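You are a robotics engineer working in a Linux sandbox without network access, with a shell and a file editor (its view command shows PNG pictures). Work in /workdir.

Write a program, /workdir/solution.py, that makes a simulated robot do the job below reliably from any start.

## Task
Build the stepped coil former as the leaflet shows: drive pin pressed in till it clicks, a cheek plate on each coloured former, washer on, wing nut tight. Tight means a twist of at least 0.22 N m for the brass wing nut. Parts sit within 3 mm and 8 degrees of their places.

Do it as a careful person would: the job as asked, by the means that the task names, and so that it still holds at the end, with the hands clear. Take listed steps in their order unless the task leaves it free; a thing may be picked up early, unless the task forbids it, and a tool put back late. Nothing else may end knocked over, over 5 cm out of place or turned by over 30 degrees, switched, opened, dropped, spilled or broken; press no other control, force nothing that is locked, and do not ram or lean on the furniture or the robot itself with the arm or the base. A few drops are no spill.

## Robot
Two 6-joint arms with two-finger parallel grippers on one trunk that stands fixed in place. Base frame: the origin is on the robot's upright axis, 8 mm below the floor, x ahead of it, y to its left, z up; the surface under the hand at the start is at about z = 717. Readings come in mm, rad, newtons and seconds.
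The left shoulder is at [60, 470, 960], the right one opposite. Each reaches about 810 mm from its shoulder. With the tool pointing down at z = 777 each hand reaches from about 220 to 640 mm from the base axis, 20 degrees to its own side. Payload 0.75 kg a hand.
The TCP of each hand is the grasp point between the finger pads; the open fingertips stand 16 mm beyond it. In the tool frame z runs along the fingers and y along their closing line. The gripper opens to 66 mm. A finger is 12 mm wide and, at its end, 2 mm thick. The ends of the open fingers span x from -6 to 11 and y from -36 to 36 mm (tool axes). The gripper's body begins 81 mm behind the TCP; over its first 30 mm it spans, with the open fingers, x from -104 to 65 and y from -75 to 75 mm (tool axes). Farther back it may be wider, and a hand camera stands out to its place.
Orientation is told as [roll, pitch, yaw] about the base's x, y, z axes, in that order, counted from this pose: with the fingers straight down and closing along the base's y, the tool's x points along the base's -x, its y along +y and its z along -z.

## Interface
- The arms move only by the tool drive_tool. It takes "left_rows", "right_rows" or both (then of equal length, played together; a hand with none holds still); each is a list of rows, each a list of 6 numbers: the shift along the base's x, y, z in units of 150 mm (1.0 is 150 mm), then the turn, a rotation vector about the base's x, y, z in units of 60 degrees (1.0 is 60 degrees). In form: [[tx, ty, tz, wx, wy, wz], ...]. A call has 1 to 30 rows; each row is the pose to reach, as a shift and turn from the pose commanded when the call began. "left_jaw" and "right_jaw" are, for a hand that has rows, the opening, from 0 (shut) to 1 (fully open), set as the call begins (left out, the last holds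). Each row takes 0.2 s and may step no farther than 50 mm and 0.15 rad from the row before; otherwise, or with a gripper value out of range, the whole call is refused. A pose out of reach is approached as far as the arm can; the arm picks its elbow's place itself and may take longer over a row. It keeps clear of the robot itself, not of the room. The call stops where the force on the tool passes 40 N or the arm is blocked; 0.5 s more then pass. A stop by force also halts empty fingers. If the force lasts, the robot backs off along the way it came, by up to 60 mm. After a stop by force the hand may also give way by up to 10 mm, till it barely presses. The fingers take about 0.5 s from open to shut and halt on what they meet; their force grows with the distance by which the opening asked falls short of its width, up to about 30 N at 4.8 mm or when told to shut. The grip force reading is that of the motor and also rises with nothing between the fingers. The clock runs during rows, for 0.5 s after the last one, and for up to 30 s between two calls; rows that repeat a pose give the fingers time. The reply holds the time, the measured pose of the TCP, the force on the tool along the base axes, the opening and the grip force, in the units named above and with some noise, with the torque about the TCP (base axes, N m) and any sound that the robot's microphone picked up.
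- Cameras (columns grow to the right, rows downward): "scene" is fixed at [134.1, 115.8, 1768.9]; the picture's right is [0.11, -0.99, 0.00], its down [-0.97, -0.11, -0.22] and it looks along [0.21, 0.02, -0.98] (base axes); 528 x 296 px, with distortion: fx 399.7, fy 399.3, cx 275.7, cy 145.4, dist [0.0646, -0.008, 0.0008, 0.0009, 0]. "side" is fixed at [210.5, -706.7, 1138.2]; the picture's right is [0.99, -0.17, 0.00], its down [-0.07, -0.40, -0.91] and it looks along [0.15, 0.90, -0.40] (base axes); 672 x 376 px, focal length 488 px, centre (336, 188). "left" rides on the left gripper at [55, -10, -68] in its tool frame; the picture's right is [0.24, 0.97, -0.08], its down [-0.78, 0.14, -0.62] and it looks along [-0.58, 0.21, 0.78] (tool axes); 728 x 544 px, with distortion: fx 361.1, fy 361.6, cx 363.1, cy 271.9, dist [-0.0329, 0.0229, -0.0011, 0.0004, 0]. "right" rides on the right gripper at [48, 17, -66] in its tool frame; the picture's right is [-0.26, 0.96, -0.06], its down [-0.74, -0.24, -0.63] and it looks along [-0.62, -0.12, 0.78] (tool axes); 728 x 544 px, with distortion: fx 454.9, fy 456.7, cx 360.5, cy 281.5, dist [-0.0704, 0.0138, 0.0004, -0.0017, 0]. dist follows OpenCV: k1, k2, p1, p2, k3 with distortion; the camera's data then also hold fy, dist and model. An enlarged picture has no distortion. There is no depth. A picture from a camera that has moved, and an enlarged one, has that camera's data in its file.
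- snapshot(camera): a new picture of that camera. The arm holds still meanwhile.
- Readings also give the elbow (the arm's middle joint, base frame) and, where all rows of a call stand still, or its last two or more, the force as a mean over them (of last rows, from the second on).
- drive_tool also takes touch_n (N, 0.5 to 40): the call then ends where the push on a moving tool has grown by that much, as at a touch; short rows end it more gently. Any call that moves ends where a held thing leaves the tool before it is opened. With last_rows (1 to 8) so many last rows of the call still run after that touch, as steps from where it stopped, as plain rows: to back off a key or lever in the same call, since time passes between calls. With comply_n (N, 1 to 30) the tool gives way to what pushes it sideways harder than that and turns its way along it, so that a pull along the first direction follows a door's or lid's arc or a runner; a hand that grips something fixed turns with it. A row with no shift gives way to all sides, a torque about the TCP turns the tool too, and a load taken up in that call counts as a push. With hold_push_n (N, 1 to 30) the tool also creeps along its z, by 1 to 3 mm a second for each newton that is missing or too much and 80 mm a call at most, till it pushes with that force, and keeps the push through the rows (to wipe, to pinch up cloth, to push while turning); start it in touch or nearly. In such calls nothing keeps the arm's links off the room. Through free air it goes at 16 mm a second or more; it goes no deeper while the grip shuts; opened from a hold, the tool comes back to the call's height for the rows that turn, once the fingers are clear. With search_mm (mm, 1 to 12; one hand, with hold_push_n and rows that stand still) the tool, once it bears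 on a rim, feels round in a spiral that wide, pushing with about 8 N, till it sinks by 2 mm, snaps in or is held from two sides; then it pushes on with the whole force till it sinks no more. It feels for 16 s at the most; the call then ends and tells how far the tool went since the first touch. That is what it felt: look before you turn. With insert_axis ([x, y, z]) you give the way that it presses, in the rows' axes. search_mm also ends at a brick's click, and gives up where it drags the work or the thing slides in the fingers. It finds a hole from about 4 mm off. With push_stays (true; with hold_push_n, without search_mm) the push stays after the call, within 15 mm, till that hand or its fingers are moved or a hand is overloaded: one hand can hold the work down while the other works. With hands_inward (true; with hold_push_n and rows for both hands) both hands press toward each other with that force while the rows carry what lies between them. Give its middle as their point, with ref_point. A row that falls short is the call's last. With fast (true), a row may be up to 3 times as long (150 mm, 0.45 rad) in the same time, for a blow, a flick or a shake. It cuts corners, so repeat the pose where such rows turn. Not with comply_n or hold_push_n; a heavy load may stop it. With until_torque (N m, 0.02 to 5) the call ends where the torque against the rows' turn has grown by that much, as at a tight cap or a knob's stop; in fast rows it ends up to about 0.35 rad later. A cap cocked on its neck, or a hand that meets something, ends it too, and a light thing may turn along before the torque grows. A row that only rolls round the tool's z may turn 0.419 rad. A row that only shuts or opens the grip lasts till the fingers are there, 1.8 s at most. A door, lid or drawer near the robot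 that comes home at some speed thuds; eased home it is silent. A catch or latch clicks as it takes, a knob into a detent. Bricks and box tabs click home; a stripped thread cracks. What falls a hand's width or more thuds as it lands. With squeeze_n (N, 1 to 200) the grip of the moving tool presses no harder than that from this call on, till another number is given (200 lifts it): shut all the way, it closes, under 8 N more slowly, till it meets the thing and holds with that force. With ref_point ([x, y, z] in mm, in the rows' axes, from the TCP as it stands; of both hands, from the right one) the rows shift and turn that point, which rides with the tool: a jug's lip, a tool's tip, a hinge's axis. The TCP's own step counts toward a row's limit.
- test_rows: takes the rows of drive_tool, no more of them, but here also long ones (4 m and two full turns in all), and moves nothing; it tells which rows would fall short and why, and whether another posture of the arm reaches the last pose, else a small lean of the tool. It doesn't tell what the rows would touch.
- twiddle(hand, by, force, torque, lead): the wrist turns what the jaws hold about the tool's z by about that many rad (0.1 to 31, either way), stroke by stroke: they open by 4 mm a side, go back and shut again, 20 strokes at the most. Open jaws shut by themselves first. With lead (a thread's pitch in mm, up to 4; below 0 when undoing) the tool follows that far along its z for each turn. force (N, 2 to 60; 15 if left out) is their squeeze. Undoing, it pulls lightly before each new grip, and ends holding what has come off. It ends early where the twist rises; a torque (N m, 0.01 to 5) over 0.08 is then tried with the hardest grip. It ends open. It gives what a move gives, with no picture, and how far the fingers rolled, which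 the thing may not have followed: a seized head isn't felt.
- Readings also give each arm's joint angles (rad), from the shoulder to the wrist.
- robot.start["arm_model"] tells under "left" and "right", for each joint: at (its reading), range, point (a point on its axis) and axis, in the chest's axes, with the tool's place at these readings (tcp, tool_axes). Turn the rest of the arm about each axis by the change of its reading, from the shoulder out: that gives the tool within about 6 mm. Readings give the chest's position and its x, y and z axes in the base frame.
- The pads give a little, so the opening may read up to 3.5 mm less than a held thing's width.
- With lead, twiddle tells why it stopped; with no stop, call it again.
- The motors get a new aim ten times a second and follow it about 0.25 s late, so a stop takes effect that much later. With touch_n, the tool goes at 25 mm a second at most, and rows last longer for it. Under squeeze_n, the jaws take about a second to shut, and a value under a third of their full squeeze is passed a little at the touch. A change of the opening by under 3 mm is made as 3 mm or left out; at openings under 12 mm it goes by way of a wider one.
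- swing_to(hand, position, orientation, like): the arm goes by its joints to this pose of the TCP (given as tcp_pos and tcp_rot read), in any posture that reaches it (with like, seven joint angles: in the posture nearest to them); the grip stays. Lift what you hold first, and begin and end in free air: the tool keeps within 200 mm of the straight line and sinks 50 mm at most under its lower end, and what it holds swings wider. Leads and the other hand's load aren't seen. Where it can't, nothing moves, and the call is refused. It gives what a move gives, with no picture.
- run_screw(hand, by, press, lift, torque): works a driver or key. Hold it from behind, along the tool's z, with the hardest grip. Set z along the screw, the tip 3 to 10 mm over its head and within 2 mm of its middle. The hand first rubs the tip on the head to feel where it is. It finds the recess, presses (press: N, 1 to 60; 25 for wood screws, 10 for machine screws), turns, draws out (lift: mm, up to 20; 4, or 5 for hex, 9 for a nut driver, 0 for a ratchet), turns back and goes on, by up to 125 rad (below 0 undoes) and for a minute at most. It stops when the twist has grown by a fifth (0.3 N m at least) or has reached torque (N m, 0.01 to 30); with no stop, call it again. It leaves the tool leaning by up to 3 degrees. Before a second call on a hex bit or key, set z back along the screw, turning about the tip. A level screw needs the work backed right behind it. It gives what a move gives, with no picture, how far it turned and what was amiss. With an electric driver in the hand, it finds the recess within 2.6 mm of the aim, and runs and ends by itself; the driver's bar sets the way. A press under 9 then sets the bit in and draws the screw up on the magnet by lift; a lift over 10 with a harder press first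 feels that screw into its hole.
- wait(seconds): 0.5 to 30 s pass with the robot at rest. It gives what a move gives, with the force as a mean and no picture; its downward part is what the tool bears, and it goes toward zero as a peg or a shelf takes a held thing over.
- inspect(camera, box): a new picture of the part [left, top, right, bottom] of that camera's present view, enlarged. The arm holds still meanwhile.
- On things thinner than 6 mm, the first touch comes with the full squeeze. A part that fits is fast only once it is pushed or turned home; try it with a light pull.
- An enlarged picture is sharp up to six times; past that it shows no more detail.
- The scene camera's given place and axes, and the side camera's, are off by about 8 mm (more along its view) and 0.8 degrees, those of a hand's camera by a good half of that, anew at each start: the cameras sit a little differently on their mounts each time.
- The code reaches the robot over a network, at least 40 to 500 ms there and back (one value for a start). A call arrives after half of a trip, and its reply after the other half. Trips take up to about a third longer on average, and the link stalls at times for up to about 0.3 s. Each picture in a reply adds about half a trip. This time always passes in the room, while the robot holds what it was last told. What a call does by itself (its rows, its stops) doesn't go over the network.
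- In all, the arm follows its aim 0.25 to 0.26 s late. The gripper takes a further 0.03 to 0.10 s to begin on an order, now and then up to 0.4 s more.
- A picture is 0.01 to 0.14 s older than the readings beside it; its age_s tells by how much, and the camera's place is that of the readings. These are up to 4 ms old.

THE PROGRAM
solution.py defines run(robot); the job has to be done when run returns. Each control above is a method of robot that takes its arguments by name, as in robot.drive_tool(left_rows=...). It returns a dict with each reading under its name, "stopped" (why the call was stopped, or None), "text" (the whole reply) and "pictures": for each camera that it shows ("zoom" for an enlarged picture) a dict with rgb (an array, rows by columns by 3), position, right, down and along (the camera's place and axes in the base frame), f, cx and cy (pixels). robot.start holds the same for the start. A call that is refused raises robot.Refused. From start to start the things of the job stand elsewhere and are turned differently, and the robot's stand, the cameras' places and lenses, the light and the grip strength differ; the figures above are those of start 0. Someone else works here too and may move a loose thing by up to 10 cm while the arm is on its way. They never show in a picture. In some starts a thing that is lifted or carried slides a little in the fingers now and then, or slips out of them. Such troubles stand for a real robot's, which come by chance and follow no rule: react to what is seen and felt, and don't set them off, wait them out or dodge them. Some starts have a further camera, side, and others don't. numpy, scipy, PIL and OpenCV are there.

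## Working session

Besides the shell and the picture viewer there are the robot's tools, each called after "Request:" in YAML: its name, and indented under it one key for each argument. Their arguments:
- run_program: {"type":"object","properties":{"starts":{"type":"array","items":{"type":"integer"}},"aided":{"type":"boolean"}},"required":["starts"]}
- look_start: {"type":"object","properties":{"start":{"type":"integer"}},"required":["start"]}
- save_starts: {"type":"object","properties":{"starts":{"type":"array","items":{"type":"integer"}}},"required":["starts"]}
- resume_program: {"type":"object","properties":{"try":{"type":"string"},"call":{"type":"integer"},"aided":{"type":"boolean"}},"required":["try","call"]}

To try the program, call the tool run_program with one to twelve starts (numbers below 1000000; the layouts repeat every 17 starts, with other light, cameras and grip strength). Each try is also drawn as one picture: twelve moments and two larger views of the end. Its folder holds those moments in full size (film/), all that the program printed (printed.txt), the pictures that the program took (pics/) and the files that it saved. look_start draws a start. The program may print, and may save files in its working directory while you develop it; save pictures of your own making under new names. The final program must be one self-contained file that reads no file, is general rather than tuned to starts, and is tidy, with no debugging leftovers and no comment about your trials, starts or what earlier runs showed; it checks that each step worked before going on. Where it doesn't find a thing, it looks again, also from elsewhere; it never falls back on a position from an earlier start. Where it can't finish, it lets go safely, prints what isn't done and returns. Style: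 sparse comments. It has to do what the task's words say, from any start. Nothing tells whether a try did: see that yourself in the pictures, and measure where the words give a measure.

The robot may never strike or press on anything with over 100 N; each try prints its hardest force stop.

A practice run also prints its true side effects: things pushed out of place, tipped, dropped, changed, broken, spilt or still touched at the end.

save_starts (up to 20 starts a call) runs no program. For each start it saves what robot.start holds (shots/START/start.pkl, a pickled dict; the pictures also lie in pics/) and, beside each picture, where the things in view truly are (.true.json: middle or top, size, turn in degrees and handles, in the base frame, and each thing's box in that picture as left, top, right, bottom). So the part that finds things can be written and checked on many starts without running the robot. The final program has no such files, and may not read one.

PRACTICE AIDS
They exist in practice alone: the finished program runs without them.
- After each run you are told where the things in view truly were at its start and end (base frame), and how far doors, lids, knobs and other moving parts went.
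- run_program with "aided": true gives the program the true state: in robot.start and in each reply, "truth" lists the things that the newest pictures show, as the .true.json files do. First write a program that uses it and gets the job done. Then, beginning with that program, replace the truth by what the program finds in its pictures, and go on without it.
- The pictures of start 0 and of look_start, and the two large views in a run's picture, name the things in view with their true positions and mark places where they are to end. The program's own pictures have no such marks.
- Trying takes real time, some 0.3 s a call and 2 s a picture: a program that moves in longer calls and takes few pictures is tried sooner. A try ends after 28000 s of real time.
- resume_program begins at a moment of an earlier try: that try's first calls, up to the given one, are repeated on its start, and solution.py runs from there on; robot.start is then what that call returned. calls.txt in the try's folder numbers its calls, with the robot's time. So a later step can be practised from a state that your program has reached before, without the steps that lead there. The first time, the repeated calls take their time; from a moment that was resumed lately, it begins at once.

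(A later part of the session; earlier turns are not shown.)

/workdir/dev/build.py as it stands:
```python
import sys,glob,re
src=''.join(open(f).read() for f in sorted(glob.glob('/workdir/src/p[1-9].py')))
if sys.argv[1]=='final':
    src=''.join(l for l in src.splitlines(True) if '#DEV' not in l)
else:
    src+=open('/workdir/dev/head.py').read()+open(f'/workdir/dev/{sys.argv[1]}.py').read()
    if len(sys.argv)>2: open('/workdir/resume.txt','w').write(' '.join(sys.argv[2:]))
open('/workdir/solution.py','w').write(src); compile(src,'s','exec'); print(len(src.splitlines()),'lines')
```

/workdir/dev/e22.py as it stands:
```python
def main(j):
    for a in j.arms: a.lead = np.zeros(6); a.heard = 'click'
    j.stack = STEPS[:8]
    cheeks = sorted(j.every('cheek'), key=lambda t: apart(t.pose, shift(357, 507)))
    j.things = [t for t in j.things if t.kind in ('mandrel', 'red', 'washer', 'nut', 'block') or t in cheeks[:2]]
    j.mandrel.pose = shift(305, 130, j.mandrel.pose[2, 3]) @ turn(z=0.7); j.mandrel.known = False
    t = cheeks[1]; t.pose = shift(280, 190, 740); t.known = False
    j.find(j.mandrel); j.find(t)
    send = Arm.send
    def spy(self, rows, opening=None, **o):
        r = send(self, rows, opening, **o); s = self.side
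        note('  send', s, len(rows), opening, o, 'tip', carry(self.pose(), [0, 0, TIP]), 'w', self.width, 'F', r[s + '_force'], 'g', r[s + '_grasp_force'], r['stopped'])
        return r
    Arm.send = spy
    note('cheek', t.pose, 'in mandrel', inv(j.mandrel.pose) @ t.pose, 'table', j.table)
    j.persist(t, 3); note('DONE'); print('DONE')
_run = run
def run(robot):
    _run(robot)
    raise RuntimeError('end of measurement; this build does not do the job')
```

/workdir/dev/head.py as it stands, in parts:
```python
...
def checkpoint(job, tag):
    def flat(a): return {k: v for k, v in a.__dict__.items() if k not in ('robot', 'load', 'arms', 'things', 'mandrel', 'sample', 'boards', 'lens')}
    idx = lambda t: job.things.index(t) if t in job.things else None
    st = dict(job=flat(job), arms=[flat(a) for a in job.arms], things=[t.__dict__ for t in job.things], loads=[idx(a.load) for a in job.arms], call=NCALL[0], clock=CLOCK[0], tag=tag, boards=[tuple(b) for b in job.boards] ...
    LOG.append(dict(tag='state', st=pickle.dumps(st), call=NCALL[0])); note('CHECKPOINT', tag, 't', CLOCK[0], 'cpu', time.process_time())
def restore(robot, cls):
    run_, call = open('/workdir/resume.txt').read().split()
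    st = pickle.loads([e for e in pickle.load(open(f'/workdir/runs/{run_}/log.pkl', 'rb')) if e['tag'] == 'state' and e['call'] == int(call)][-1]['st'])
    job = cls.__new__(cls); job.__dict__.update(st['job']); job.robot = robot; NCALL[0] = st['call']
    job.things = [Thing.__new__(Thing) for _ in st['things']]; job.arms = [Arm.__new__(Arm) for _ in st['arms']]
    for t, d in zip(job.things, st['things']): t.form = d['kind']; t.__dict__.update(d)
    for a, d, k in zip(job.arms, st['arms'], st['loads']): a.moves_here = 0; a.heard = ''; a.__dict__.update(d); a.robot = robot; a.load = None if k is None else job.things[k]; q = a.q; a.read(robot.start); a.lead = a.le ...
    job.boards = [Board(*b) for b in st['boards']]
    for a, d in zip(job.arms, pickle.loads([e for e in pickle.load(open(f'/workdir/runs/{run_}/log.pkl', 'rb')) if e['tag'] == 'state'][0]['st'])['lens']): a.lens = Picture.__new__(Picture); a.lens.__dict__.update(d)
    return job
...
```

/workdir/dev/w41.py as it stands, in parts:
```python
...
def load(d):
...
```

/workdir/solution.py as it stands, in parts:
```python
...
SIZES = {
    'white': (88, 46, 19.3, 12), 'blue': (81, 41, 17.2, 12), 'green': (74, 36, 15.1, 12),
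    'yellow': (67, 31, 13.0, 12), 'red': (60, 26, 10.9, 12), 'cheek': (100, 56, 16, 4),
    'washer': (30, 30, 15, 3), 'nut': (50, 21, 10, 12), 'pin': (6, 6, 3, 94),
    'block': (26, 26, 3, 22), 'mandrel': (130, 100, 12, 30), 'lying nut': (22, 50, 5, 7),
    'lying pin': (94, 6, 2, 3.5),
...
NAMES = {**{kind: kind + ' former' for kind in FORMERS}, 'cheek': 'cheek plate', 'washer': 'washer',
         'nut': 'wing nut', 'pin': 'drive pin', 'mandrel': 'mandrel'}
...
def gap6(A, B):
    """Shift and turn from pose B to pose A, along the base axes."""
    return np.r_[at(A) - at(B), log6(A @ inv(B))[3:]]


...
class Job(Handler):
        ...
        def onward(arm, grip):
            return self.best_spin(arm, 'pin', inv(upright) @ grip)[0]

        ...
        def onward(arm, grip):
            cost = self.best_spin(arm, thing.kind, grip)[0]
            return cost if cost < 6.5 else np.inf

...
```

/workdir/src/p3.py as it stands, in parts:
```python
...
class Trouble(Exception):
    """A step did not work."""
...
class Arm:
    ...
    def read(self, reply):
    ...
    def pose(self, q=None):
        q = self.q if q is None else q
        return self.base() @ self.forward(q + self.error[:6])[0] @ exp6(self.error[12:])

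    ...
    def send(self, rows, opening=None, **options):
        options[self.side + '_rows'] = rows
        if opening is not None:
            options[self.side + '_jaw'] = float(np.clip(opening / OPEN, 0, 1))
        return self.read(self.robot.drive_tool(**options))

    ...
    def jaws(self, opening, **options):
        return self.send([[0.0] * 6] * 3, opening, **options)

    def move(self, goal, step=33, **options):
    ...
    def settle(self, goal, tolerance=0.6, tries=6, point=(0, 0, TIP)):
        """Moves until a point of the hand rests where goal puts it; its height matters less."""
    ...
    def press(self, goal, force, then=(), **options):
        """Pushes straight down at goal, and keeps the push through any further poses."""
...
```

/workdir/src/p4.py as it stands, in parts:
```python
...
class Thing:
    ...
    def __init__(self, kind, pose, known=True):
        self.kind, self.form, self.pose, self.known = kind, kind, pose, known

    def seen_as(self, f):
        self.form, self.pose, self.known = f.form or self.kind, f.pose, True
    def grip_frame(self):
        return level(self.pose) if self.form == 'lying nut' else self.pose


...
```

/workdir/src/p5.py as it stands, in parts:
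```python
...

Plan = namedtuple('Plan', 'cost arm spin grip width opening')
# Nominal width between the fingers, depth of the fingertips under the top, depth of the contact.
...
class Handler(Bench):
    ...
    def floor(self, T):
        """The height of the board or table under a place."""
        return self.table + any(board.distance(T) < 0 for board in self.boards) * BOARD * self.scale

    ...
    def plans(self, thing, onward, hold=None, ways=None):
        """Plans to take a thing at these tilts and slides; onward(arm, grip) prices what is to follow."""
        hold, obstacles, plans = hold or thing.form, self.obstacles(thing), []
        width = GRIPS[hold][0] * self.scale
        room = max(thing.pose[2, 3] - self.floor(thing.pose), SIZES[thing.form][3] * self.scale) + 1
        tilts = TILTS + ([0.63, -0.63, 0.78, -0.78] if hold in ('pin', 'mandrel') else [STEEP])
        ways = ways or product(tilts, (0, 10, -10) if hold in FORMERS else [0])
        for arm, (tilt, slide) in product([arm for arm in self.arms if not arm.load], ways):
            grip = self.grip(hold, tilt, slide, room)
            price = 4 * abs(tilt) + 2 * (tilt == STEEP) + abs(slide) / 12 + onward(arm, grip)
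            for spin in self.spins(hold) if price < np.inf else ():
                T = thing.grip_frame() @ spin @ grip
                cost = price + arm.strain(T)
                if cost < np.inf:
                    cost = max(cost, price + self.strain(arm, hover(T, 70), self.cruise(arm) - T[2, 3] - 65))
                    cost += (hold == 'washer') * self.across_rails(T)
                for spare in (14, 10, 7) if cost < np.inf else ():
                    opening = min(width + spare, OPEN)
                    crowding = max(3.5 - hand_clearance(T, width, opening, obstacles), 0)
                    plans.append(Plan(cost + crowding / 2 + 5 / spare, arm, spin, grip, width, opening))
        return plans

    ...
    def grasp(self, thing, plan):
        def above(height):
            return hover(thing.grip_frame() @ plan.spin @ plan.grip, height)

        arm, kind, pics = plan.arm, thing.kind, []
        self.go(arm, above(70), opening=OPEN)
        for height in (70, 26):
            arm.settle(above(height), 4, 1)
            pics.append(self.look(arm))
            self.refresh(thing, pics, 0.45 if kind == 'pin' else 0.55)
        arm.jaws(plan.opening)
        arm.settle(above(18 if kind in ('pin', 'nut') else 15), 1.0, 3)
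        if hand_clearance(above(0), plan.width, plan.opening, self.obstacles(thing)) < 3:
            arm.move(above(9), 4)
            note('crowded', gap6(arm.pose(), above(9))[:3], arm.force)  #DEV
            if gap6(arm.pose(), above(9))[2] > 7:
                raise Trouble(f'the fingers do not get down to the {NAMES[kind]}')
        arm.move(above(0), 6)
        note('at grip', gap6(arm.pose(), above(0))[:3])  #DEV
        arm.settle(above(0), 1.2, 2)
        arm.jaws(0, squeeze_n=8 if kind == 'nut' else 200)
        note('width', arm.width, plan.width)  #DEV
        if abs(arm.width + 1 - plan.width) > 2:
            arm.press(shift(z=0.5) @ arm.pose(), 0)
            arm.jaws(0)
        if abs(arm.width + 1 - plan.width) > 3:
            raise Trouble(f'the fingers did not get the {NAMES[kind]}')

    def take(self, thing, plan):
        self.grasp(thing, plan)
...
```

```bash
cd /workdir && cp final_063.py solution.py; cat runs/068_start85/notes.txt | grep -v settle | cut -c1-260 | head -90
```

```text
52 spot mandrel [304.14 131.19 747.63] [0.87, 0.87, 0.87, 0.87, 0.87, 0.87]
52 FOUND mandrel [304.14 131.19 747.63] 0.006 0.874
58 spot cheek [274.11 195.77 731.55] [1.0, 1.0, 1.0, 1.0, 1.0, 1.0]
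58 FOUND cheek [274.11 195.77 731.55] 0.312 1.0
58 cheek [[  0.69  -0.69  -0.2  274.11]
 [  0.72   0.65   0.23 195.77]
 [ -0.03  -0.31   0.95 731.55]
 [  0.     0.     0.     1.  ]] in mandrel [[  0.99  -0.11   0.    18.39]
 [  0.11   0.95   0.3   68.84]
 [ -0.04  -0.3    0.95 -15.92]
 [  0.     0.     0.     1.  ]] table 719.32
59 plan cheek 7.684 left tilt 0.5 60.402 0 10
60   send left 17 66.0 {} tip [275.84 194.87 872.38] w 65.7 F [4.1, -2.0, -2.2] g 0.1 None
61   send left 5 None {} tip [276.43 196.14 791.37] w 65.7 F [2.6, -0.5, 1.7] g 0.1 None
62 refresh cheek 1.0 1.0 [-0.04 -0.51  0.36  0.01  0.09 -0.01]
63   send left 7 None {} tip [275.98 193.23 750.76] w 65.7 F [-1.1, 1.7, 2.6] g 0.3 None
64 refresh cheek 1.0 1.0 [ 0.03 -0.19  0.09  0.34  0.09 -0.07]
65   send left 3 60.402 {} tip [276.39 192.91 750.28] w 60.8 F [-2.2, 2.3, 3.0] g 0.1 None
66   send left 3 None {} tip [276.38 193.62 740.66] w 60.8 F [-1.5, 1.2, 2.7] g 0.0 None
67   send left 4 None {} tip [275.23 194.93 734.19] w 60.8 F [-3.7, 0.1, 3.2] g 0.0 None
67 crowded [-0.79  0.98  0.12] [-3.7  0.1  3.2]
68   send left 4 None {} tip [276.02 194.47 730.04] w 61.1 F [-4.0, 10.2, 22.3] g 1.2 None
68 at grip [0.03 0.57 4.92]
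69   send left 2 None {} tip [276.06 194.53 730.07] w 61.4 F [-6.3, 11.2, 26.3] g 0.6 None
70   send left 2 None {} tip [276.26 194.38 730.13] w 61.7 F [-6.0, 15.0, 32.5] g 2.0 None
71 STOPPED stopped in row 1 (left hand): the force on the tool passed its limit at 50 N (the readings are from after the stop); the commanded pose is now the measured one
71   send left 3 0 {'squeeze_n': 200} tip [275.7  194.58 729.81] w 58.6 F [1.4, -2.3, 0.8] g 0.0 stopped in row 1 (left hand): the force on the tool passed its limit at 50 N (the readings are from after the stop); the commanded pose is now the measured one
71 width 58.6 53.402
72   send left 4 None {} tip [274.16 196.47 736.04] w 58.9 F [-0.1, -0.9, -0.6] g 0.1 None
73   send left 3 0 {} tip [274.02 196.45 736.48] w 0.0 F [0.3, 0.5, 1.5] g 19.1 None
73 TROUBLE the fingers did not get the cheek plate
74   send left 3 14.0 {} tip [273.71 197.41 736.11] w 13.9 F [-0.5, 0.2, -0.9] g 0.0 None
75   send left 27 None {} tip [272.91 199.97 874.91] w 13.9 F [0.3, 0.2, -3.7] g 0.0 None
76   send left 2 None {} tip [271.66 198.59 864.33] w 13.9 F [-3.5, 3.1, 1.2] g 0.1 None
77   send left 18 66.0 {} tip [282.65  99.16 930.32] w 65.7 F [-3.6, 5.4, -1.5] g 0.0 None
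79   send left 13 66.0 {} tip [265.77 122.24 934.83] w 65.7 F [2.9, -4.1, -0.6] g 0.1 None
81   send left 13 66.0 {} tip [272.29 152.74 932.97] w 65.7 F [3.6, -5.8, -0.1] g 0.1 None
82 spot mandrel [303.83 131.15 748.11] [0.89, 0.89, 0.89, 0.89, 0.89, 0.89]
82 FOUND mandrel [303.83 131.15 748.11] 0.003 0.888
83   send left 5 66.0 {} tip [239.6  215.49 932.92] w 65.7 F [2.0, -4.3, 0.0] g 0.1 None
85   send left 14 66.0 {} tip [235.91 186.32 929.45] w 65.7 F [-3.0, 4.7, -1.5] g 0.0 None
87   send left 13 66.0 {} tip [254.03 159.58 932.12] w 65.7 F [-2.9, 3.3, -0.3] g 0.1 None
88 spot cheek [272.91 196.89 731.02] [1.0, 1.0, 1.0, 1.0, 1.0, 1.0]
88 FOUND cheek [272.91 196.89 731.02] 0.299 1.0
89 plan cheek 7.284 left tilt 0.5 60.402 0 10
90   send left 17 66.0 {} tip [275.8  195.67 871.81] w 65.7 F [3.6, -3.4, -1.4] g 0.1 None
91   send left 5 None {} tip [273.96 197.25 790.16] w 65.7 F [1.0, 0.7, 2.5] g 0.0 None
92 refresh cheek 1.0 1.0 [ 0.09 -0.62  0.76 -0.32  0.19 -0.02]
93   send left 7 None {} tip [275.49 194.5  751.99] w 65.7 F [-2.2, 1.4, 2.4] g 0.0 None
94 refresh cheek 1.0 1.0 [ 0.05 -0.14 -0.18  0.06 -0.   -0.03]
95   send left 3 60.402 {} tip [275.39 194.58 751.4 ] w 60.5 F [-1.7, 2.0, 3.4] g 0.2 None
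96   send left 3 None {} tip [274.89 195.51 740.68] w 60.5 F [-2.9, 2.8, 3.7] g 0.0 None
97   send left 4 None {} tip [275.44 195.22 733.34] w 60.5 F [-2.2, 1.9, 3.4] g 0.1 None
97 crowded [ 0.56  0.11 -0.28] [-2.2  1.9  3.4]
98   send left 4 None {} tip [276.26 195.01 730.2 ] w 61.7 F [-4.3, 12.2, 27.6] g 3.0 None
98 at grip [1.32 0.1  5.46]
99   send left 2 None {} tip [276.16 195.15 730.24] w 61.7 F [-6.8, 15.1, 30.3] g 2.0 None
100 STOPPED stopped in row 2 (left hand): the force on the tool passed its limit at 41 N (the readings are from after the stop); the commanded pose is now the measured one
100   send left 2 None {} tip [275.86 195.29 730.39] w 61.1 F [1.0, 2.5, 5.8] g 1.3 stopped in row 2 (left hand): the force on the tool passed its limit at 41 N (the readings are from after the stop); the commanded pose is now the measured one
100 TROUBLE the left arm was stopped: stopped in row 2 (left hand): the force on the tool passed its limit at 41 N (the readings are from after the stop); the commanded pose is now the measured one
101   send left 3 75.1 {} tip [276.86 194.38 731.11] w 65.7 F [1.4, -1.2, 1.0] g 0.0 None
102   send left 27 None {} tip [274.43 195.72 867.44] w 66.0 F [0.0, 0.5, -4.0] g 0.0 None
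103   send left 3 None {} tip [276.44 194.38 866.25] w 66.0 F [-2.6, 3.0, -0.6] g 0.1 None
104   send left 18 66.0 {} tip [282.62  98.45 930.87] w 66.0 F [-3.2, 6.7, -0.7] g 0.0 None
106   send left 13 66.0 {} tip [266.14 122.81 934.63] w 66.0 F [2.7, -3.2, -0.5] g 0.0 None
108   send left 13 66.0 {} tip [271.58 152.84 931.97] w 66.0 F [2.4, -5.5, -0.9] g 0.0 None
109 spot mandrel [303.86 131.14 747.73] [0.88, 0.88, 0.88, 0.88, 0.88, 0.88]
109 FOUND mandrel [303.86 131.14 747.73] 0.004 0.882
110   send left 5 66.0 {} tip [238.41 215.97 933.75] w 66.0 F [2.4, -5.1, 0.0] g 0.0 None
112   send left 13 66.0 {} tip [234.62 187.09 928.66] w 66.0 F [-2.9, 4.7, -0.5] g 0.0 None
114   send left 13 66.0 {} tip [253.71 162.25 932.9 ] w 66.0 F [-4.1, 5.1, -1.0] g 0.1 None
115 spot cheek [272.77 196.88 731.79] [1.0, 1.0, 1.0, 1.0, 1.0, 1.0]
115 FOUND cheek [272.77 196.88 731.79] 0.309 1.0
116 plan cheek 6.771 left tilt 0.5 60.402 0 10
117   send left 17 66.0 {} tip [274.44 194.78 872.09] w 66.0 F [3.8, -3.8, -1.6] g 0.2 None
118   send left 5 None {} tip [275.18 197.67 791.1 ] w 66.0 F [1.3, -0.3, 2.0] g 0.2 None
119 refresh cheek 1.0 1.0 [ 0.13 -0.86  0.01  0.44  0.22 -0.01]
120   send left 7 None {} tip [275.27 194.76 751.51] w 66.0 F [-2.3, 2.9, 3.0] g 0.0 None
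121 refresh cheek 1.0 1.0 [ 0.14  0.08  0.08 -0.14 -0.11 -0.01]
122   send left 3 60.402 {} tip [275.46 194.75 751.14] w 60.1 F [-2.9, 2.8, 2.2] g 0.0 None
123   send left 3 None {} tip [273.5  195.53 739.43] w 60.1 F [-0.8, 0.8, 3.4] g 0.0 None
124   send left 2 None {} tip [277.62 193.11 742.6 ] w 60.1 F [-0.9, 0.1, -3.4] g 0.0 None
125   send left 2 None {} tip [274.42 195.6  739.42] w 60.1 F [1.1, -0.4, 0.8] g 0.0 None
126   send left 4 None {} tip [275.06 194.78 734.24] w 60.1 F [-2.5, 2.1, 3.0] g 0.0 None
126 crowded [ 0.11 -0.18  0.27] [-2.5  2.1  3. ]
127   send left 4 None {} tip [275.12 194.52 729.95] w 60.5 F [-4.8, 8.7, 20.8] g 1.0 None
127 at grip [ 0.22 -0.31  4.9 ]
128   send left 2 None {} tip [275.27 194.6  729.79] w 60.5 F [-7.9, 12.6, 26.0] g 0.9 None
129   send left 2 None {} tip [275.4  194.5  729.79] w 60.5 F [-5.0, 12.5, 29.8] g 1.3 None
130 STOPPED stopped in row 1 (left hand): the force on the tool passed its limit at 49 N (the readings are from after the stop); the commanded pose is now the measured one
```

```bash
cd /workdir && python3 - <<'E'
import glob,re,numpy as np,pickle
R=[]
for f in sorted(glob.glob('runs/0[4-6]*/notes.txt')):
    kind=None
    try: D={e['call']:e for e in pickle.load(open(f.replace('notes.txt','log.pkl'),'rb')) if e['tag']=='drive'}
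    except Exception: D={}
    L=open(f).read().splitlines()
    for i,l in enumerate(L):
        w=l.split()
        if len(w)>2 and w[1]=='refresh': kind=w[2]
        if 'at grip' in l:
            v=[float(x) for x in re.findall(r'-?\d+\.\d*(?:e[-+]\d+)?',l)]
            wd=next((x for x in L[i:i+6] if ' width ' in x),'')
            e=D.get(int(w[0])); F=e['reply'][e['side']+'_force'][2] if e else np.nan
            R.append((v[2],F,kind,f.split('/')[1],w[0],wd))
z=np.array([r[0] for r in R]);F=np.array([r[1] for r in R]); print(len(z),np.percentile(z,[1,10,50,90,97,99]),np.nanpercentile(F,[1,10,50,90,97,99]))
for r in sorted(R,reverse=True)[:22]: print(r)
print()
for r in sorted(R,key=lambda r:-np.nan_to_num(r[1]))[:16]: print(r)
E
```

```text
264 [-2.39   -0.688   0.405   1.668   2.7465  4.9074] [ 1.026  1.4    2.2    3.4    7.263 16.768]
(6.22, 12.7, 'pin', '049_start5', '193', '196 width 4.4 5.933')
(5.46, 27.6, 'cheek', '068_start85', '98', '')
(4.92, 22.3, 'cheek', '068_start85', '68', '')
(4.9, 20.8, 'cheek', '068_start85', '127', '')
(4.41, 14.4, 'yellow', '044_start31', '419', '422 width 27.8 28.681')
(3.1, 4.5, 'pin', '049_start12', '271', '274 width 4.4 5.65')
(2.96, 1.3, 'yellow', '044_start28', '426', '428 width 29.0 30.033')
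(2.88, 2.3, 'yellow', '044_start32', '384', '386 width 29.8 30.817')
(2.73, 2.8, 'cheek', '044_start26', '236', '239 width 53.6 54.74')
(2.61, 5.4, 'nut', '043_start69', '754', '757 width 45.6 45.208')
(2.58, 2.4, 'cheek', '044_start32', '193', '196 width 54.6 55.67')
(2.54, 2.5, 'red', '044_start31', '535', '538 width 23.0 24.055')
(2.43, 2.4, 'pin', '050_start12', '174', '176 width 4.4 5.65')
(2.4, 6.8, 'nut', '051_start69', '754', '757 width 45.6 45.208')
(2.4, 1.4, 'green', '044_start28', '321', '323 width 33.6 34.877')
(2.3, 12.0, 'nut', '040_start69', '628', '631 width 45.9 45.208')
(2.18, 2.5, 'yellow', '044_start30', '454', '455 width 28.8 29.881')
(2.02, 1.5, 'red', '044_start30', '514', '516 width 24.0 25.061')
(1.99, 6.9, 'nut', '051_start69', '855', '856 width 45.6 45.208')
(1.91, 2.1, 'nut', '044_start28', '639', '641 width 19.2 19.376')
(1.91, 1.8, 'mandrel', '054_start65', '58', '61 width 8.9 9.25')
(1.89, 10.2, 'nut', '051_start69', '659', '662 width 45.6 45.208')

(5.46, 27.6, 'cheek', '068_start85', '98', '')
(4.92, 22.3, 'cheek', '068_start85', '68', '')
(4.9, 20.8, 'cheek', '068_start85', '127', '')
(4.41, 14.4, 'yellow', '044_start31', '419', '422 width 27.8 28.681')
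(6.22, 12.7, 'pin', '049_start5', '193', '196 width 4.4 5.933')
(2.3, 12.0, 'nut', '040_start69', '628', '631 width 45.9 45.208')
(1.68, 11.4, 'nut', '043_start69', '658', '661 width 45.6 45.208')
(1.89, 10.2, 'nut', '051_start69', '659', '662 width 45.6 45.208')
(1.99, 6.9, 'nut', '051_start69', '855', '856 width 45.6 45.208')
(2.4, 6.8, 'nut', '051_start69', '754', '757 width 45.6 45.208')
(2.61, 5.4, 'nut', '043_start69', '754', '757 width 45.6 45.208')
(1.16, 4.9, 'nut', '043_start69', '719', '720 width 44.3 45.208')
(0.68, 4.9, 'pin', '050_start12', '132', '133 width 4.4 5.65')
(3.1, 4.5, 'pin', '049_start12', '271', '274 width 4.4 5.65')
(0.38, 4.4, 'nut', '051_start69', '820', '821 width 45.1 45.208')
(1.41, 4.0, 'pin', '049_start14', '598', '599 width 4.2 5.557')
```

```bash
cd /workdir; cmp solution.py final_063.py && echo "solution = final_063"; python3 - <<'E'
def sub(p,*pairs):
    s=open(p).read()
    for old,new in pairs:
        if new in s: continue
        assert s.count(old)==1,(p,old); s=s.replace(old,new)
    open(p,'w').write(s)
sub('src/p5.py',
("'cost arm spin grip width opening'","'cost arm tilt spin grip width opening'"),
("arm, spin, grip, width, opening))","arm, tilt, spin, grip, width, opening))"),
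("""        room = max(thing.pose[2, 3] - self.floor(thing.pose), SIZES[thing.form][3] * self.scale) + 1
""","""        lower_edge = thing.pose[2, 3] - abs(thing.grip_frame()[2, 1]) * width / 2
        room = max(lower_edge - self.floor(thing.pose), SIZES[thing.form][3] * self.scale) + 1
"""),
("abs(slide) / 12 + onward(arm, grip)","abs(slide) / 12 + thing.misses[arm, tilt] + onward(arm, grip)"),
("""        arm.jaws(plan.opening)
""","""        thing.misses[arm, plan.tilt] += 1
        arm.jaws(plan.opening)
"""),
("""        arm.settle(above(0), 1.2, 2)
""","""        if gap6(arm.pose(), above(0))[2] < 3.5:
            arm.settle(above(0), 1.2, 2)
        else:
            arm.press(arm.pose(), 2)  # The fingertips rest on what is under the thing.
"""),
("""            raise Trouble(f'the fingers did not get the {NAMES[kind]}')
""","""            raise Trouble(f'the fingers did not get the {NAMES[kind]}')
        thing.misses[arm, plan.tilt] -= 1
"""))
sub('src/p4.py',
("""        self.kind, self.form, self.pose, self.known = kind, kind, pose, known
""","""        self.kind, self.form, self.pose, self.known = kind, kind, pose, known
        self.misses = Counter()
"""))
sub('src/p3.py',
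("""        return self.send([[0.0] * 6] * 3, opening, **options)
""","""        if self.send([[0.0] * 6] * 3, opening, **options)['stopped']:
            self.lead = np.zeros(6)
"""))
sub('dev/head.py',("t.form = d['kind']; t.__dict__.update(d)","t.form = d['kind']; t.__dict__.update(d); t.misses = Counter()"),
("things=[t.__dict__ for t in job.things]","things=[dict(t.__dict__, misses=None) for t in job.things]"))
E
grep -n "= arm.jaws\|return arm.jaws\|jaws(.*)\[" src/*.py; grep -h STOPPED runs/0[3-6]*/notes.txt | sed 's/^[0-9]* //; s/[0-9]\+/N/g' | sort | uniq -c; diff -r src_063 src
```

```text
solution = final_063
      3 STOPPED stopped in row N (left hand): the force on the tool passed its limit at N N (the readings are from after the stop); the commanded pose is now the measured one
     11 STOPPED stopped in row N (left hand): the held thing left the tool; the commanded pose is now the measured one
      1 STOPPED stopped in row N (right hand): the force on the tool passed its limit at N N (the readings are from after the stop); the commanded pose is now the measured one
     11 STOPPED stopped in row N (right hand): the held thing left the tool; the commanded pose is now the measured one
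diff -r src_063/p3.py src/p3.py
178c178,179
<         return self.send([[0.0] * 6] * 3, opening, **options)
---
>         if self.send([[0.0] * 6] * 3, opening, **options)['stopped']:
>             self.lead = np.zeros(6)
267,269c268,271
<         slack = (10, 10, 10, 0.01, 0.01, 0.01)
<         fits = [fit([mean], fingers(self.width), shift(x, y), slack, 7) for x, y in product((-7, 0, 7), repeat=2)]
<         best = max(fits, key=lambda f: f.quality)
---
>         model, slack = fingers(self.width), (10, 10, 10, 0.01, 0.01, 0.01)
>         offsets = product(range(-12, 13, 6), range(-12, 13, 6), range(-20, 21, 10))
>         fits = [fit([mean], model, shift(*mean.cam[:3, :3] @ offset), slack, 7) for offset in offsets]
>         best = fit([mean], model, shift(*at(max(fits, key=lambda f: f.quality).pose)), slack, 4)
diff -r src_063/p4.py src/p4.py
24a25
>         self.misses = Counter()
diff -r src_063/p5.py src/p5.py
5c5
< Plan = namedtuple('Plan', 'cost arm spin grip width opening')
---
> Plan = namedtuple('Plan', 'cost arm tilt spin grip width opening')
107c107,108
<         room = max(thing.pose[2, 3] - self.floor(thing.pose), SIZES[thing.form][3] * self.scale) + 1
---
>         lower_edge = thing.pose[2, 3] - abs(thing.grip_frame()[2, 1]) * width / 2
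>         room = max(lower_edge - self.floor(thing.pose), SIZES[thing.form][3] * self.scale) + 1
112c113
<             price = 4 * abs(tilt) + 2 * (tilt == STEEP) + abs(slide) / 12 + onward(arm, grip)
---
>             price = 4 * abs(tilt) + 2 * (tilt == STEEP) + abs(slide) / 12 + thing.misses[arm, tilt] + onward(arm, grip)
122c123
<                     plans.append(Plan(cost + crowding / 2 + 5 / spare, arm, spin, grip, width, opening))
---
>                     plans.append(Plan(cost + crowding / 2 + 5 / spare, arm, tilt, spin, grip, width, opening))
158a160
>         thing.misses[arm, plan.tilt] += 1
168c170,173
<         arm.settle(above(0), 1.2, 2)
---
>         if gap6(arm.pose(), above(0))[2] < 3.5:
>             arm.settle(above(0), 1.2, 2)
>         else:
>             arm.press(arm.pose(), 2)  # The fingertips rest on what is under the thing.
175a181
>         thing.misses[arm, plan.tilt] -= 1
```

```bash
cd /workdir; grep -c misses src/p4.py src/p5.py; sed -i "s/j.persist(t, 3); note('DONE'); print('DONE')/j.persist(t, 5); note('DONE'); print('DONE'); j.withdraw()/" dev/e22.py; python3 dev/build.py e22 067_start85 46
```

```text
src/p4.py:1
src/p5.py:3
2037 lines
```

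Request:
resume_program:
  try: "066_start85"
  call: 541
  aided: true

```text
start 85: the program crashed; ended at 1320 s after 44 calls; force stops 0; side effects: none; picture: runs/069_start85/film.png
truly, at the start (base frame, mm): mandrel foot middle [371.0, 133.0, 777.0], turned 21.0 degrees; white former middle [279.0, 23.0, 731.0], turned -151.0 degrees; brown cheek plate middle [357.0, 507.0, 737.0], turned 4.0 degrees; blue former middle [382.0, 17.0, 731.0], turned -143.0 degrees; brown cheek plate middle [364.0, 417.0, 737.0], turned 4.0 degrees; green former middle [308.0, -109.0, 731.0], turned -61.0 degrees; brown cheek plate middle [371.0, 326.0, 737.0], turned 4.0 degrees; yellow former middle [305.0, -230.0, 723.0], turned -146.0 degrees; brown cheek plate middle [228.0, 499.0, 737.0], turned 12.0 degrees; red former middle [362.0, -98.0, 731.0], turned 142.0 degrees; brown cheek plate middle [241.0, 407.0, 737.0], turned -176.0 degrees; wide washer middle [248.0, 317.0, 736.0], turned 92.0 degrees; drive pin middle [305.0, -175.0, 770.0], turned 123.0 degrees; brass wing nut middle [249.0, -136.0, 736.0], turned 75.0 degrees; former board middle [337.0, -76.0, 732.0], turned -92.0 degrees; cheek board middle [303.0, 412.0, 726.0], turned -86.0 degrees
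truly, at the end (base frame, mm): mandrel foot middle [305.0, 130.0, 777.0], turned 40.0 degrees; white former middle [305.0, 130.0, 752.0], turned -140.0 degrees; brown cheek plate middle [357.0, 507.0, 737.0], turned 4.0 degrees; blue former middle [304.0, 130.0, 767.0], turned -140.0 degrees; brown cheek plate middle [305.0, 131.0, 790.0], turned -140.0 degrees; green former middle [304.0, 130.0, 782.0], turned 40.0 degrees; brown cheek plate middle [304.0, 130.0, 759.0], turned -140.0 degrees; yellow former middle [304.0, 130.0, 797.0], turned 40.0 degrees; brown cheek plate middle [305.0, 130.0, 805.0], turned 40.0 degrees; red former middle [362.0, -98.0, 731.0], turned 142.0 degrees; brown cheek plate middle [304.0, 130.0, 774.0], turned -140.0 degrees; wide washer middle [248.0, 317.0, 736.0], turned 92.0 degrees; drive pin middle [319.0, 142.0, 778.0], turned 13.0 degrees; brass wing nut middle [249.0, -136.0, 736.0], turned 75.0 degrees; cheek board middle [303.0, 412.0, 726.0], turned -86.0 degrees; copper wire middle [563.0, 565.0, 726.0]
DONE
Traceback (most recent call last):
  File "solution.py", line 2037, in run
    raise RuntimeError('end of measurement; this build does not do the job')
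RuntimeError: end of measurement; this build does not do the job
```

```bash
cd /workdir && cp final_063.py solution.py; d=$(ls -d runs/*_start85 | tail -1); echo $d; cat $d/notes.txt | grep -v settle | cut -c1-200 | head -90
```

```text
runs/069_start85
52 spot mandrel [303.95 131.21 747.72] [0.87, 0.87, 0.87, 0.87, 0.87, 0.87]
52 FOUND mandrel [303.95 131.21 747.72] 0.003 0.87
58 spot cheek [274.17 195.76 731.24] [1.0, 1.0, 1.0, 1.0, 1.0, 1.0]
58 FOUND cheek [274.17 195.76 731.24] 0.309 1.0
58 cheek [[  0.69  -0.69  -0.2  274.17]
 [  0.72   0.66   0.23 195.76]
 [ -0.03  -0.3    0.95 731.24]
 [  0.     0.     0.     1.  ]] in mandrel [[  0.99  -0.11  -0.    18.55]
 [  0.11   0.95   0.3   68.63]
 [ -0.03  -0.3    0.95 -16.48]
 [  0.     0.     0.     1.  ]] table 719.32
59 plan cheek 6.874 left tilt 0.5 60.402 0 10
60   send left 17 66.0 {} tip [277.39 197.62 871.99] w 65.7 F [4.2, -1.8, -2.3] g 0.1 None
61   send left 5 None {} tip [276.67 198.03 795.55] w 65.7 F [2.5, -0.5, 1.8] g 0.1 None
62 refresh cheek 1.0 1.0 [-0.11 -0.52  0.72 -0.27  0.09 -0.01]
63   send left 7 None {} tip [276.36 196.24 753.74] w 65.7 F [-1.2, 1.7, 2.6] g 0.3 None
64 refresh cheek 1.0 1.0 [ 0.07 -0.11  0.1   0.2   0.02 -0.05]
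65   send left 3 60.402 {} tip [277.41 195.71 753.39] w 60.8 F [-2.4, 1.9, 2.2] g 0.1 None
66   send left 3 None {} tip [275.56 196.55 744.26] w 60.8 F [-2.7, 0.6, 2.8] g 0.0 None
67   send left 2 None {} tip [276.74 196.35 743.86] w 60.8 F [-3.0, 0.4, 3.1] g 0.0 None
68   send left 4 None {} tip [276.19 196.32 737.54] w 60.8 F [-1.5, 1.6, 2.6] g 0.1 None
68 crowded [-0.53 -0.   -0.11] [-1.5  1.6  2.6]
69   send left 4 None {} tip [276.5  196.02 730.37] w 61.4 F [-4.1, 4.0, 9.0] g 0.9 None
69 at grip [-0.22 -0.23  1.68]
70   send left 3 0 {'squeeze_n': 200} tip [277.99 195.92 730.38] w 52.4 F [-2.7, 2.6, 7.5] g 23.9 None
70 width 52.4 53.402
71   send left 6 None {} tip [277.83 195.73 766.84] w 52.4 F [2.8, -1.6, -4.3] g 23.8 None
72 held cheek 1.0 0.773 [ 0.73 -0.01 -0.04 -0.51  0.12 -0.14] w 52.4
73   send left 6 None {} tip [277.04 197.59 868.56] w 52.4 F [-0.1, 0.4, -3.8] g 23.7 None
74   send left 7 None {} tip [236.32  92.09 864.47] w 52.4 F [-3.5, 4.9, 0.5] g 24.3 None
75   send left 2 None {} tip [235.95  92.22 856.44] w 52.4 F [0.4, -1.0, 1.4] g 24.1 None
76 held cheek 0.99 0.773 [-0.03  0.    0.02  0.01 -0.03 -0.06] w 52.4
76 refresh mandrel 0.908 0.524 [-0.13 -0.54  0.05  0.16  0.   -0.09]
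77   send left 10 None {} tip [303.97 131.14 848.68] w 52.4 F [-4.8, 3.5, 0.3] g 24.1 None
78 held cheek 0.909 0.773 [ 0.01 -0.    0.01  0.01  0.05  0.01] w 52.4
79   send left 2 None {} tip [306.28 131.79 843.76] w 52.4 F [0.0, -1.4, 1.7] g 24.3 None
80   send left 2 None {} tip [305.63 132.12 842.87] w 52.4 F [0.7, 0.3, 2.0] g 23.8 None
81   send left 10 None {} tip [306.15 132.16 833.12] w 52.4 F [0.1, 0.1, 2.4] g 24.1 None
81    offered [ 0.54 -0.24 -7.58] [0.1 0.1 2.4]
81 TRY cheek 0 [0.15 0.07 2.19] [ 0.54 -0.24 -7.58] [0.1 0.1 2.4]
82   send left 9 None {} tip [306.6  131.89 825.  ] w 52.4 F [0.9, 2.6, 11.6] g 23.9 None
82    down -21.581 [  0.65  -0.75 -15.68] [ 0.9  2.6 11.6]
83   send left 25 None {} tip [305.76 132.92 823.12] w 52.4 F [5.5, -4.9, -1.6] g 23.7 None
83 STIR 1 [  0.67   0.58 -17.58] [ 5.5 -4.9 -1.6]
84   send left 9 None {} tip [306.42 132.42 808.97] w 52.4 F [1.0, -0.5, 1.5] g 23.9 None
84    down -31.575 [  0.79  -0.25 -31.72] [ 1.  -0.5  1.5]
85   send left 4 None {} tip [305.89 132.74 806.67] w 52.4 F [0.7, -1.2, 2.5] g 23.9 None
86   send left 4 None {} tip [306.03 132.41 806.77] w 52.4 F [-0.5, 0.1, -1.7] g 24.0 None
86 home cheek [  0.48  -0.01 -33.93] -34.044
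87   send left 3 66.4 {} tip [306.03 132.41 806.77] w 66.0 F [0.4, -0.5, 0.2] g 0.1 None
88   send left 11 None {} tip [305.99 132.59 870.38] w 66.0 F [0.5, 0.7, -2.5] g 0.1 None
89 refresh cheek 0.844 1.0 [ 0.32  0.3  -0.   -0.02  0.01 -0.08]
89 DONE
90   send left 19 None {} tip [309.25 488.74 973.2 ] w 66.0 F [0.6, -1.3, -3.5] g 0.1 None
90 END t 1320.3 cpu 16.129
```

```bash
cd /workdir && python3 dev/build.py final && python3 dev/lint.py && awk 'length>120' solution.py | wc -l && grep -n -E 'DEV|note\(|pickle|open\(' solution.py; mkdir -p src_070 && cp src/* src_070/ && cp solution.py final_070.py && diff final_063.py final_070.py; python3 - <<'E'
import glob
used=sorted({int(d.split('start')[1]) for d in glob.glob('runs/*_start*')}); print(used)
print([(n,n%17) for n in range(200,212) if n not in used])
E
```

```text
1919 lines
unread attrs set()
undefined set()
dev attrs []
0
637c637,638
<         return self.send([[0.0] * 6] * 3, opening, **options)
---
>         if self.send([[0.0] * 6] * 3, opening, **options)['stopped']:
>             self.lead = np.zeros(6)
724,726c725,728
<         slack = (10, 10, 10, 0.01, 0.01, 0.01)
<         fits = [fit([mean], fingers(self.width), shift(x, y), slack, 7) for x, y in product((-7, 0, 7), repeat=2)]
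<         best = max(fits, key=lambda f: f.quality)
---
>         model, slack = fingers(self.width), (10, 10, 10, 0.01, 0.01, 0.01)
>         offsets = product(range(-12, 13, 6), range(-12, 13, 6), range(-20, 21, 10))
>         fits = [fit([mean], model, shift(*mean.cam[:3, :3] @ offset), slack, 7) for offset in offsets]
>         best = fit([mean], model, shift(*at(max(fits, key=lambda f: f.quality).pose)), slack, 4)
796a799
>         self.misses = Counter()
1126c1129
< Plan = namedtuple('Plan', 'cost arm spin grip width opening')
---
> Plan = namedtuple('Plan', 'cost arm tilt spin grip width opening')
1228c1231,1232
<         room = max(thing.pose[2, 3] - self.floor(thing.pose), SIZES[thing.form][3] * self.scale) + 1
---
>         lower_edge = thing.pose[2, 3] - abs(thing.grip_frame()[2, 1]) * width / 2
>         room = max(lower_edge - self.floor(thing.pose), SIZES[thing.form][3] * self.scale) + 1
1233c1237
<             price = 4 * abs(tilt) + 2 * (tilt == STEEP) + abs(slide) / 12 + onward(arm, grip)
---
>             price = 4 * abs(tilt) + 2 * (tilt == STEEP) + abs(slide) / 12 + thing.misses[arm, tilt] + onward(arm, grip)
1243c1247
<                     plans.append(Plan(cost + crowding / 2 + 5 / spare, arm, spin, grip, width, opening))
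---
>                     plans.append(Plan(cost + crowding / 2 + 5 / spare, arm, tilt, spin, grip, width, opening))
1276a1281
>         thing.misses[arm, plan.tilt] += 1
1284c1289,1292
<         arm.settle(above(0), 1.2, 2)
---
>         if gap6(arm.pose(), above(0))[2] < 3.5:
>             arm.settle(above(0), 1.2, 2)
>         else:
>             arm.press(arm.pose(), 2)  # The fingertips rest on what is under the thing.
1290a1299
>         thing.misses[arm, plan.tilt] -= 1
[0, 1, 2, 3, 5, 6, 7, 8, 9, 11, 12, 13, 14, 16, 20, 21, 22, 23, 24, 25, 26, 27, 28, 29, 30, 31, 32, 33, 34, 35, 36, 37, 38, 39, 40, 41, 42, 43, 44, 45, 46, 47, 48, 49, 50, 51, 52, 53, 54, 55, 56, 57, 58, 59, 60, 61, 62, 63, 64, 65, 66, 67, 68, 69, 70, 71, 72, 73, 74, 75, 76, 77, 78, 79, 80, 81, 82, 83, 84, 85, 86, 87, 88, 89, 90, 91, 92, 93, 94, 95, 96, 97, 98, 99, 103, 120, 137]
[(200, 13), (201, 14), (202, 15), (203, 16), (204, 0), (205, 1), (206, 2), (207, 3), (208, 4), (209, 5), (210, 6), (211, 7)]
```

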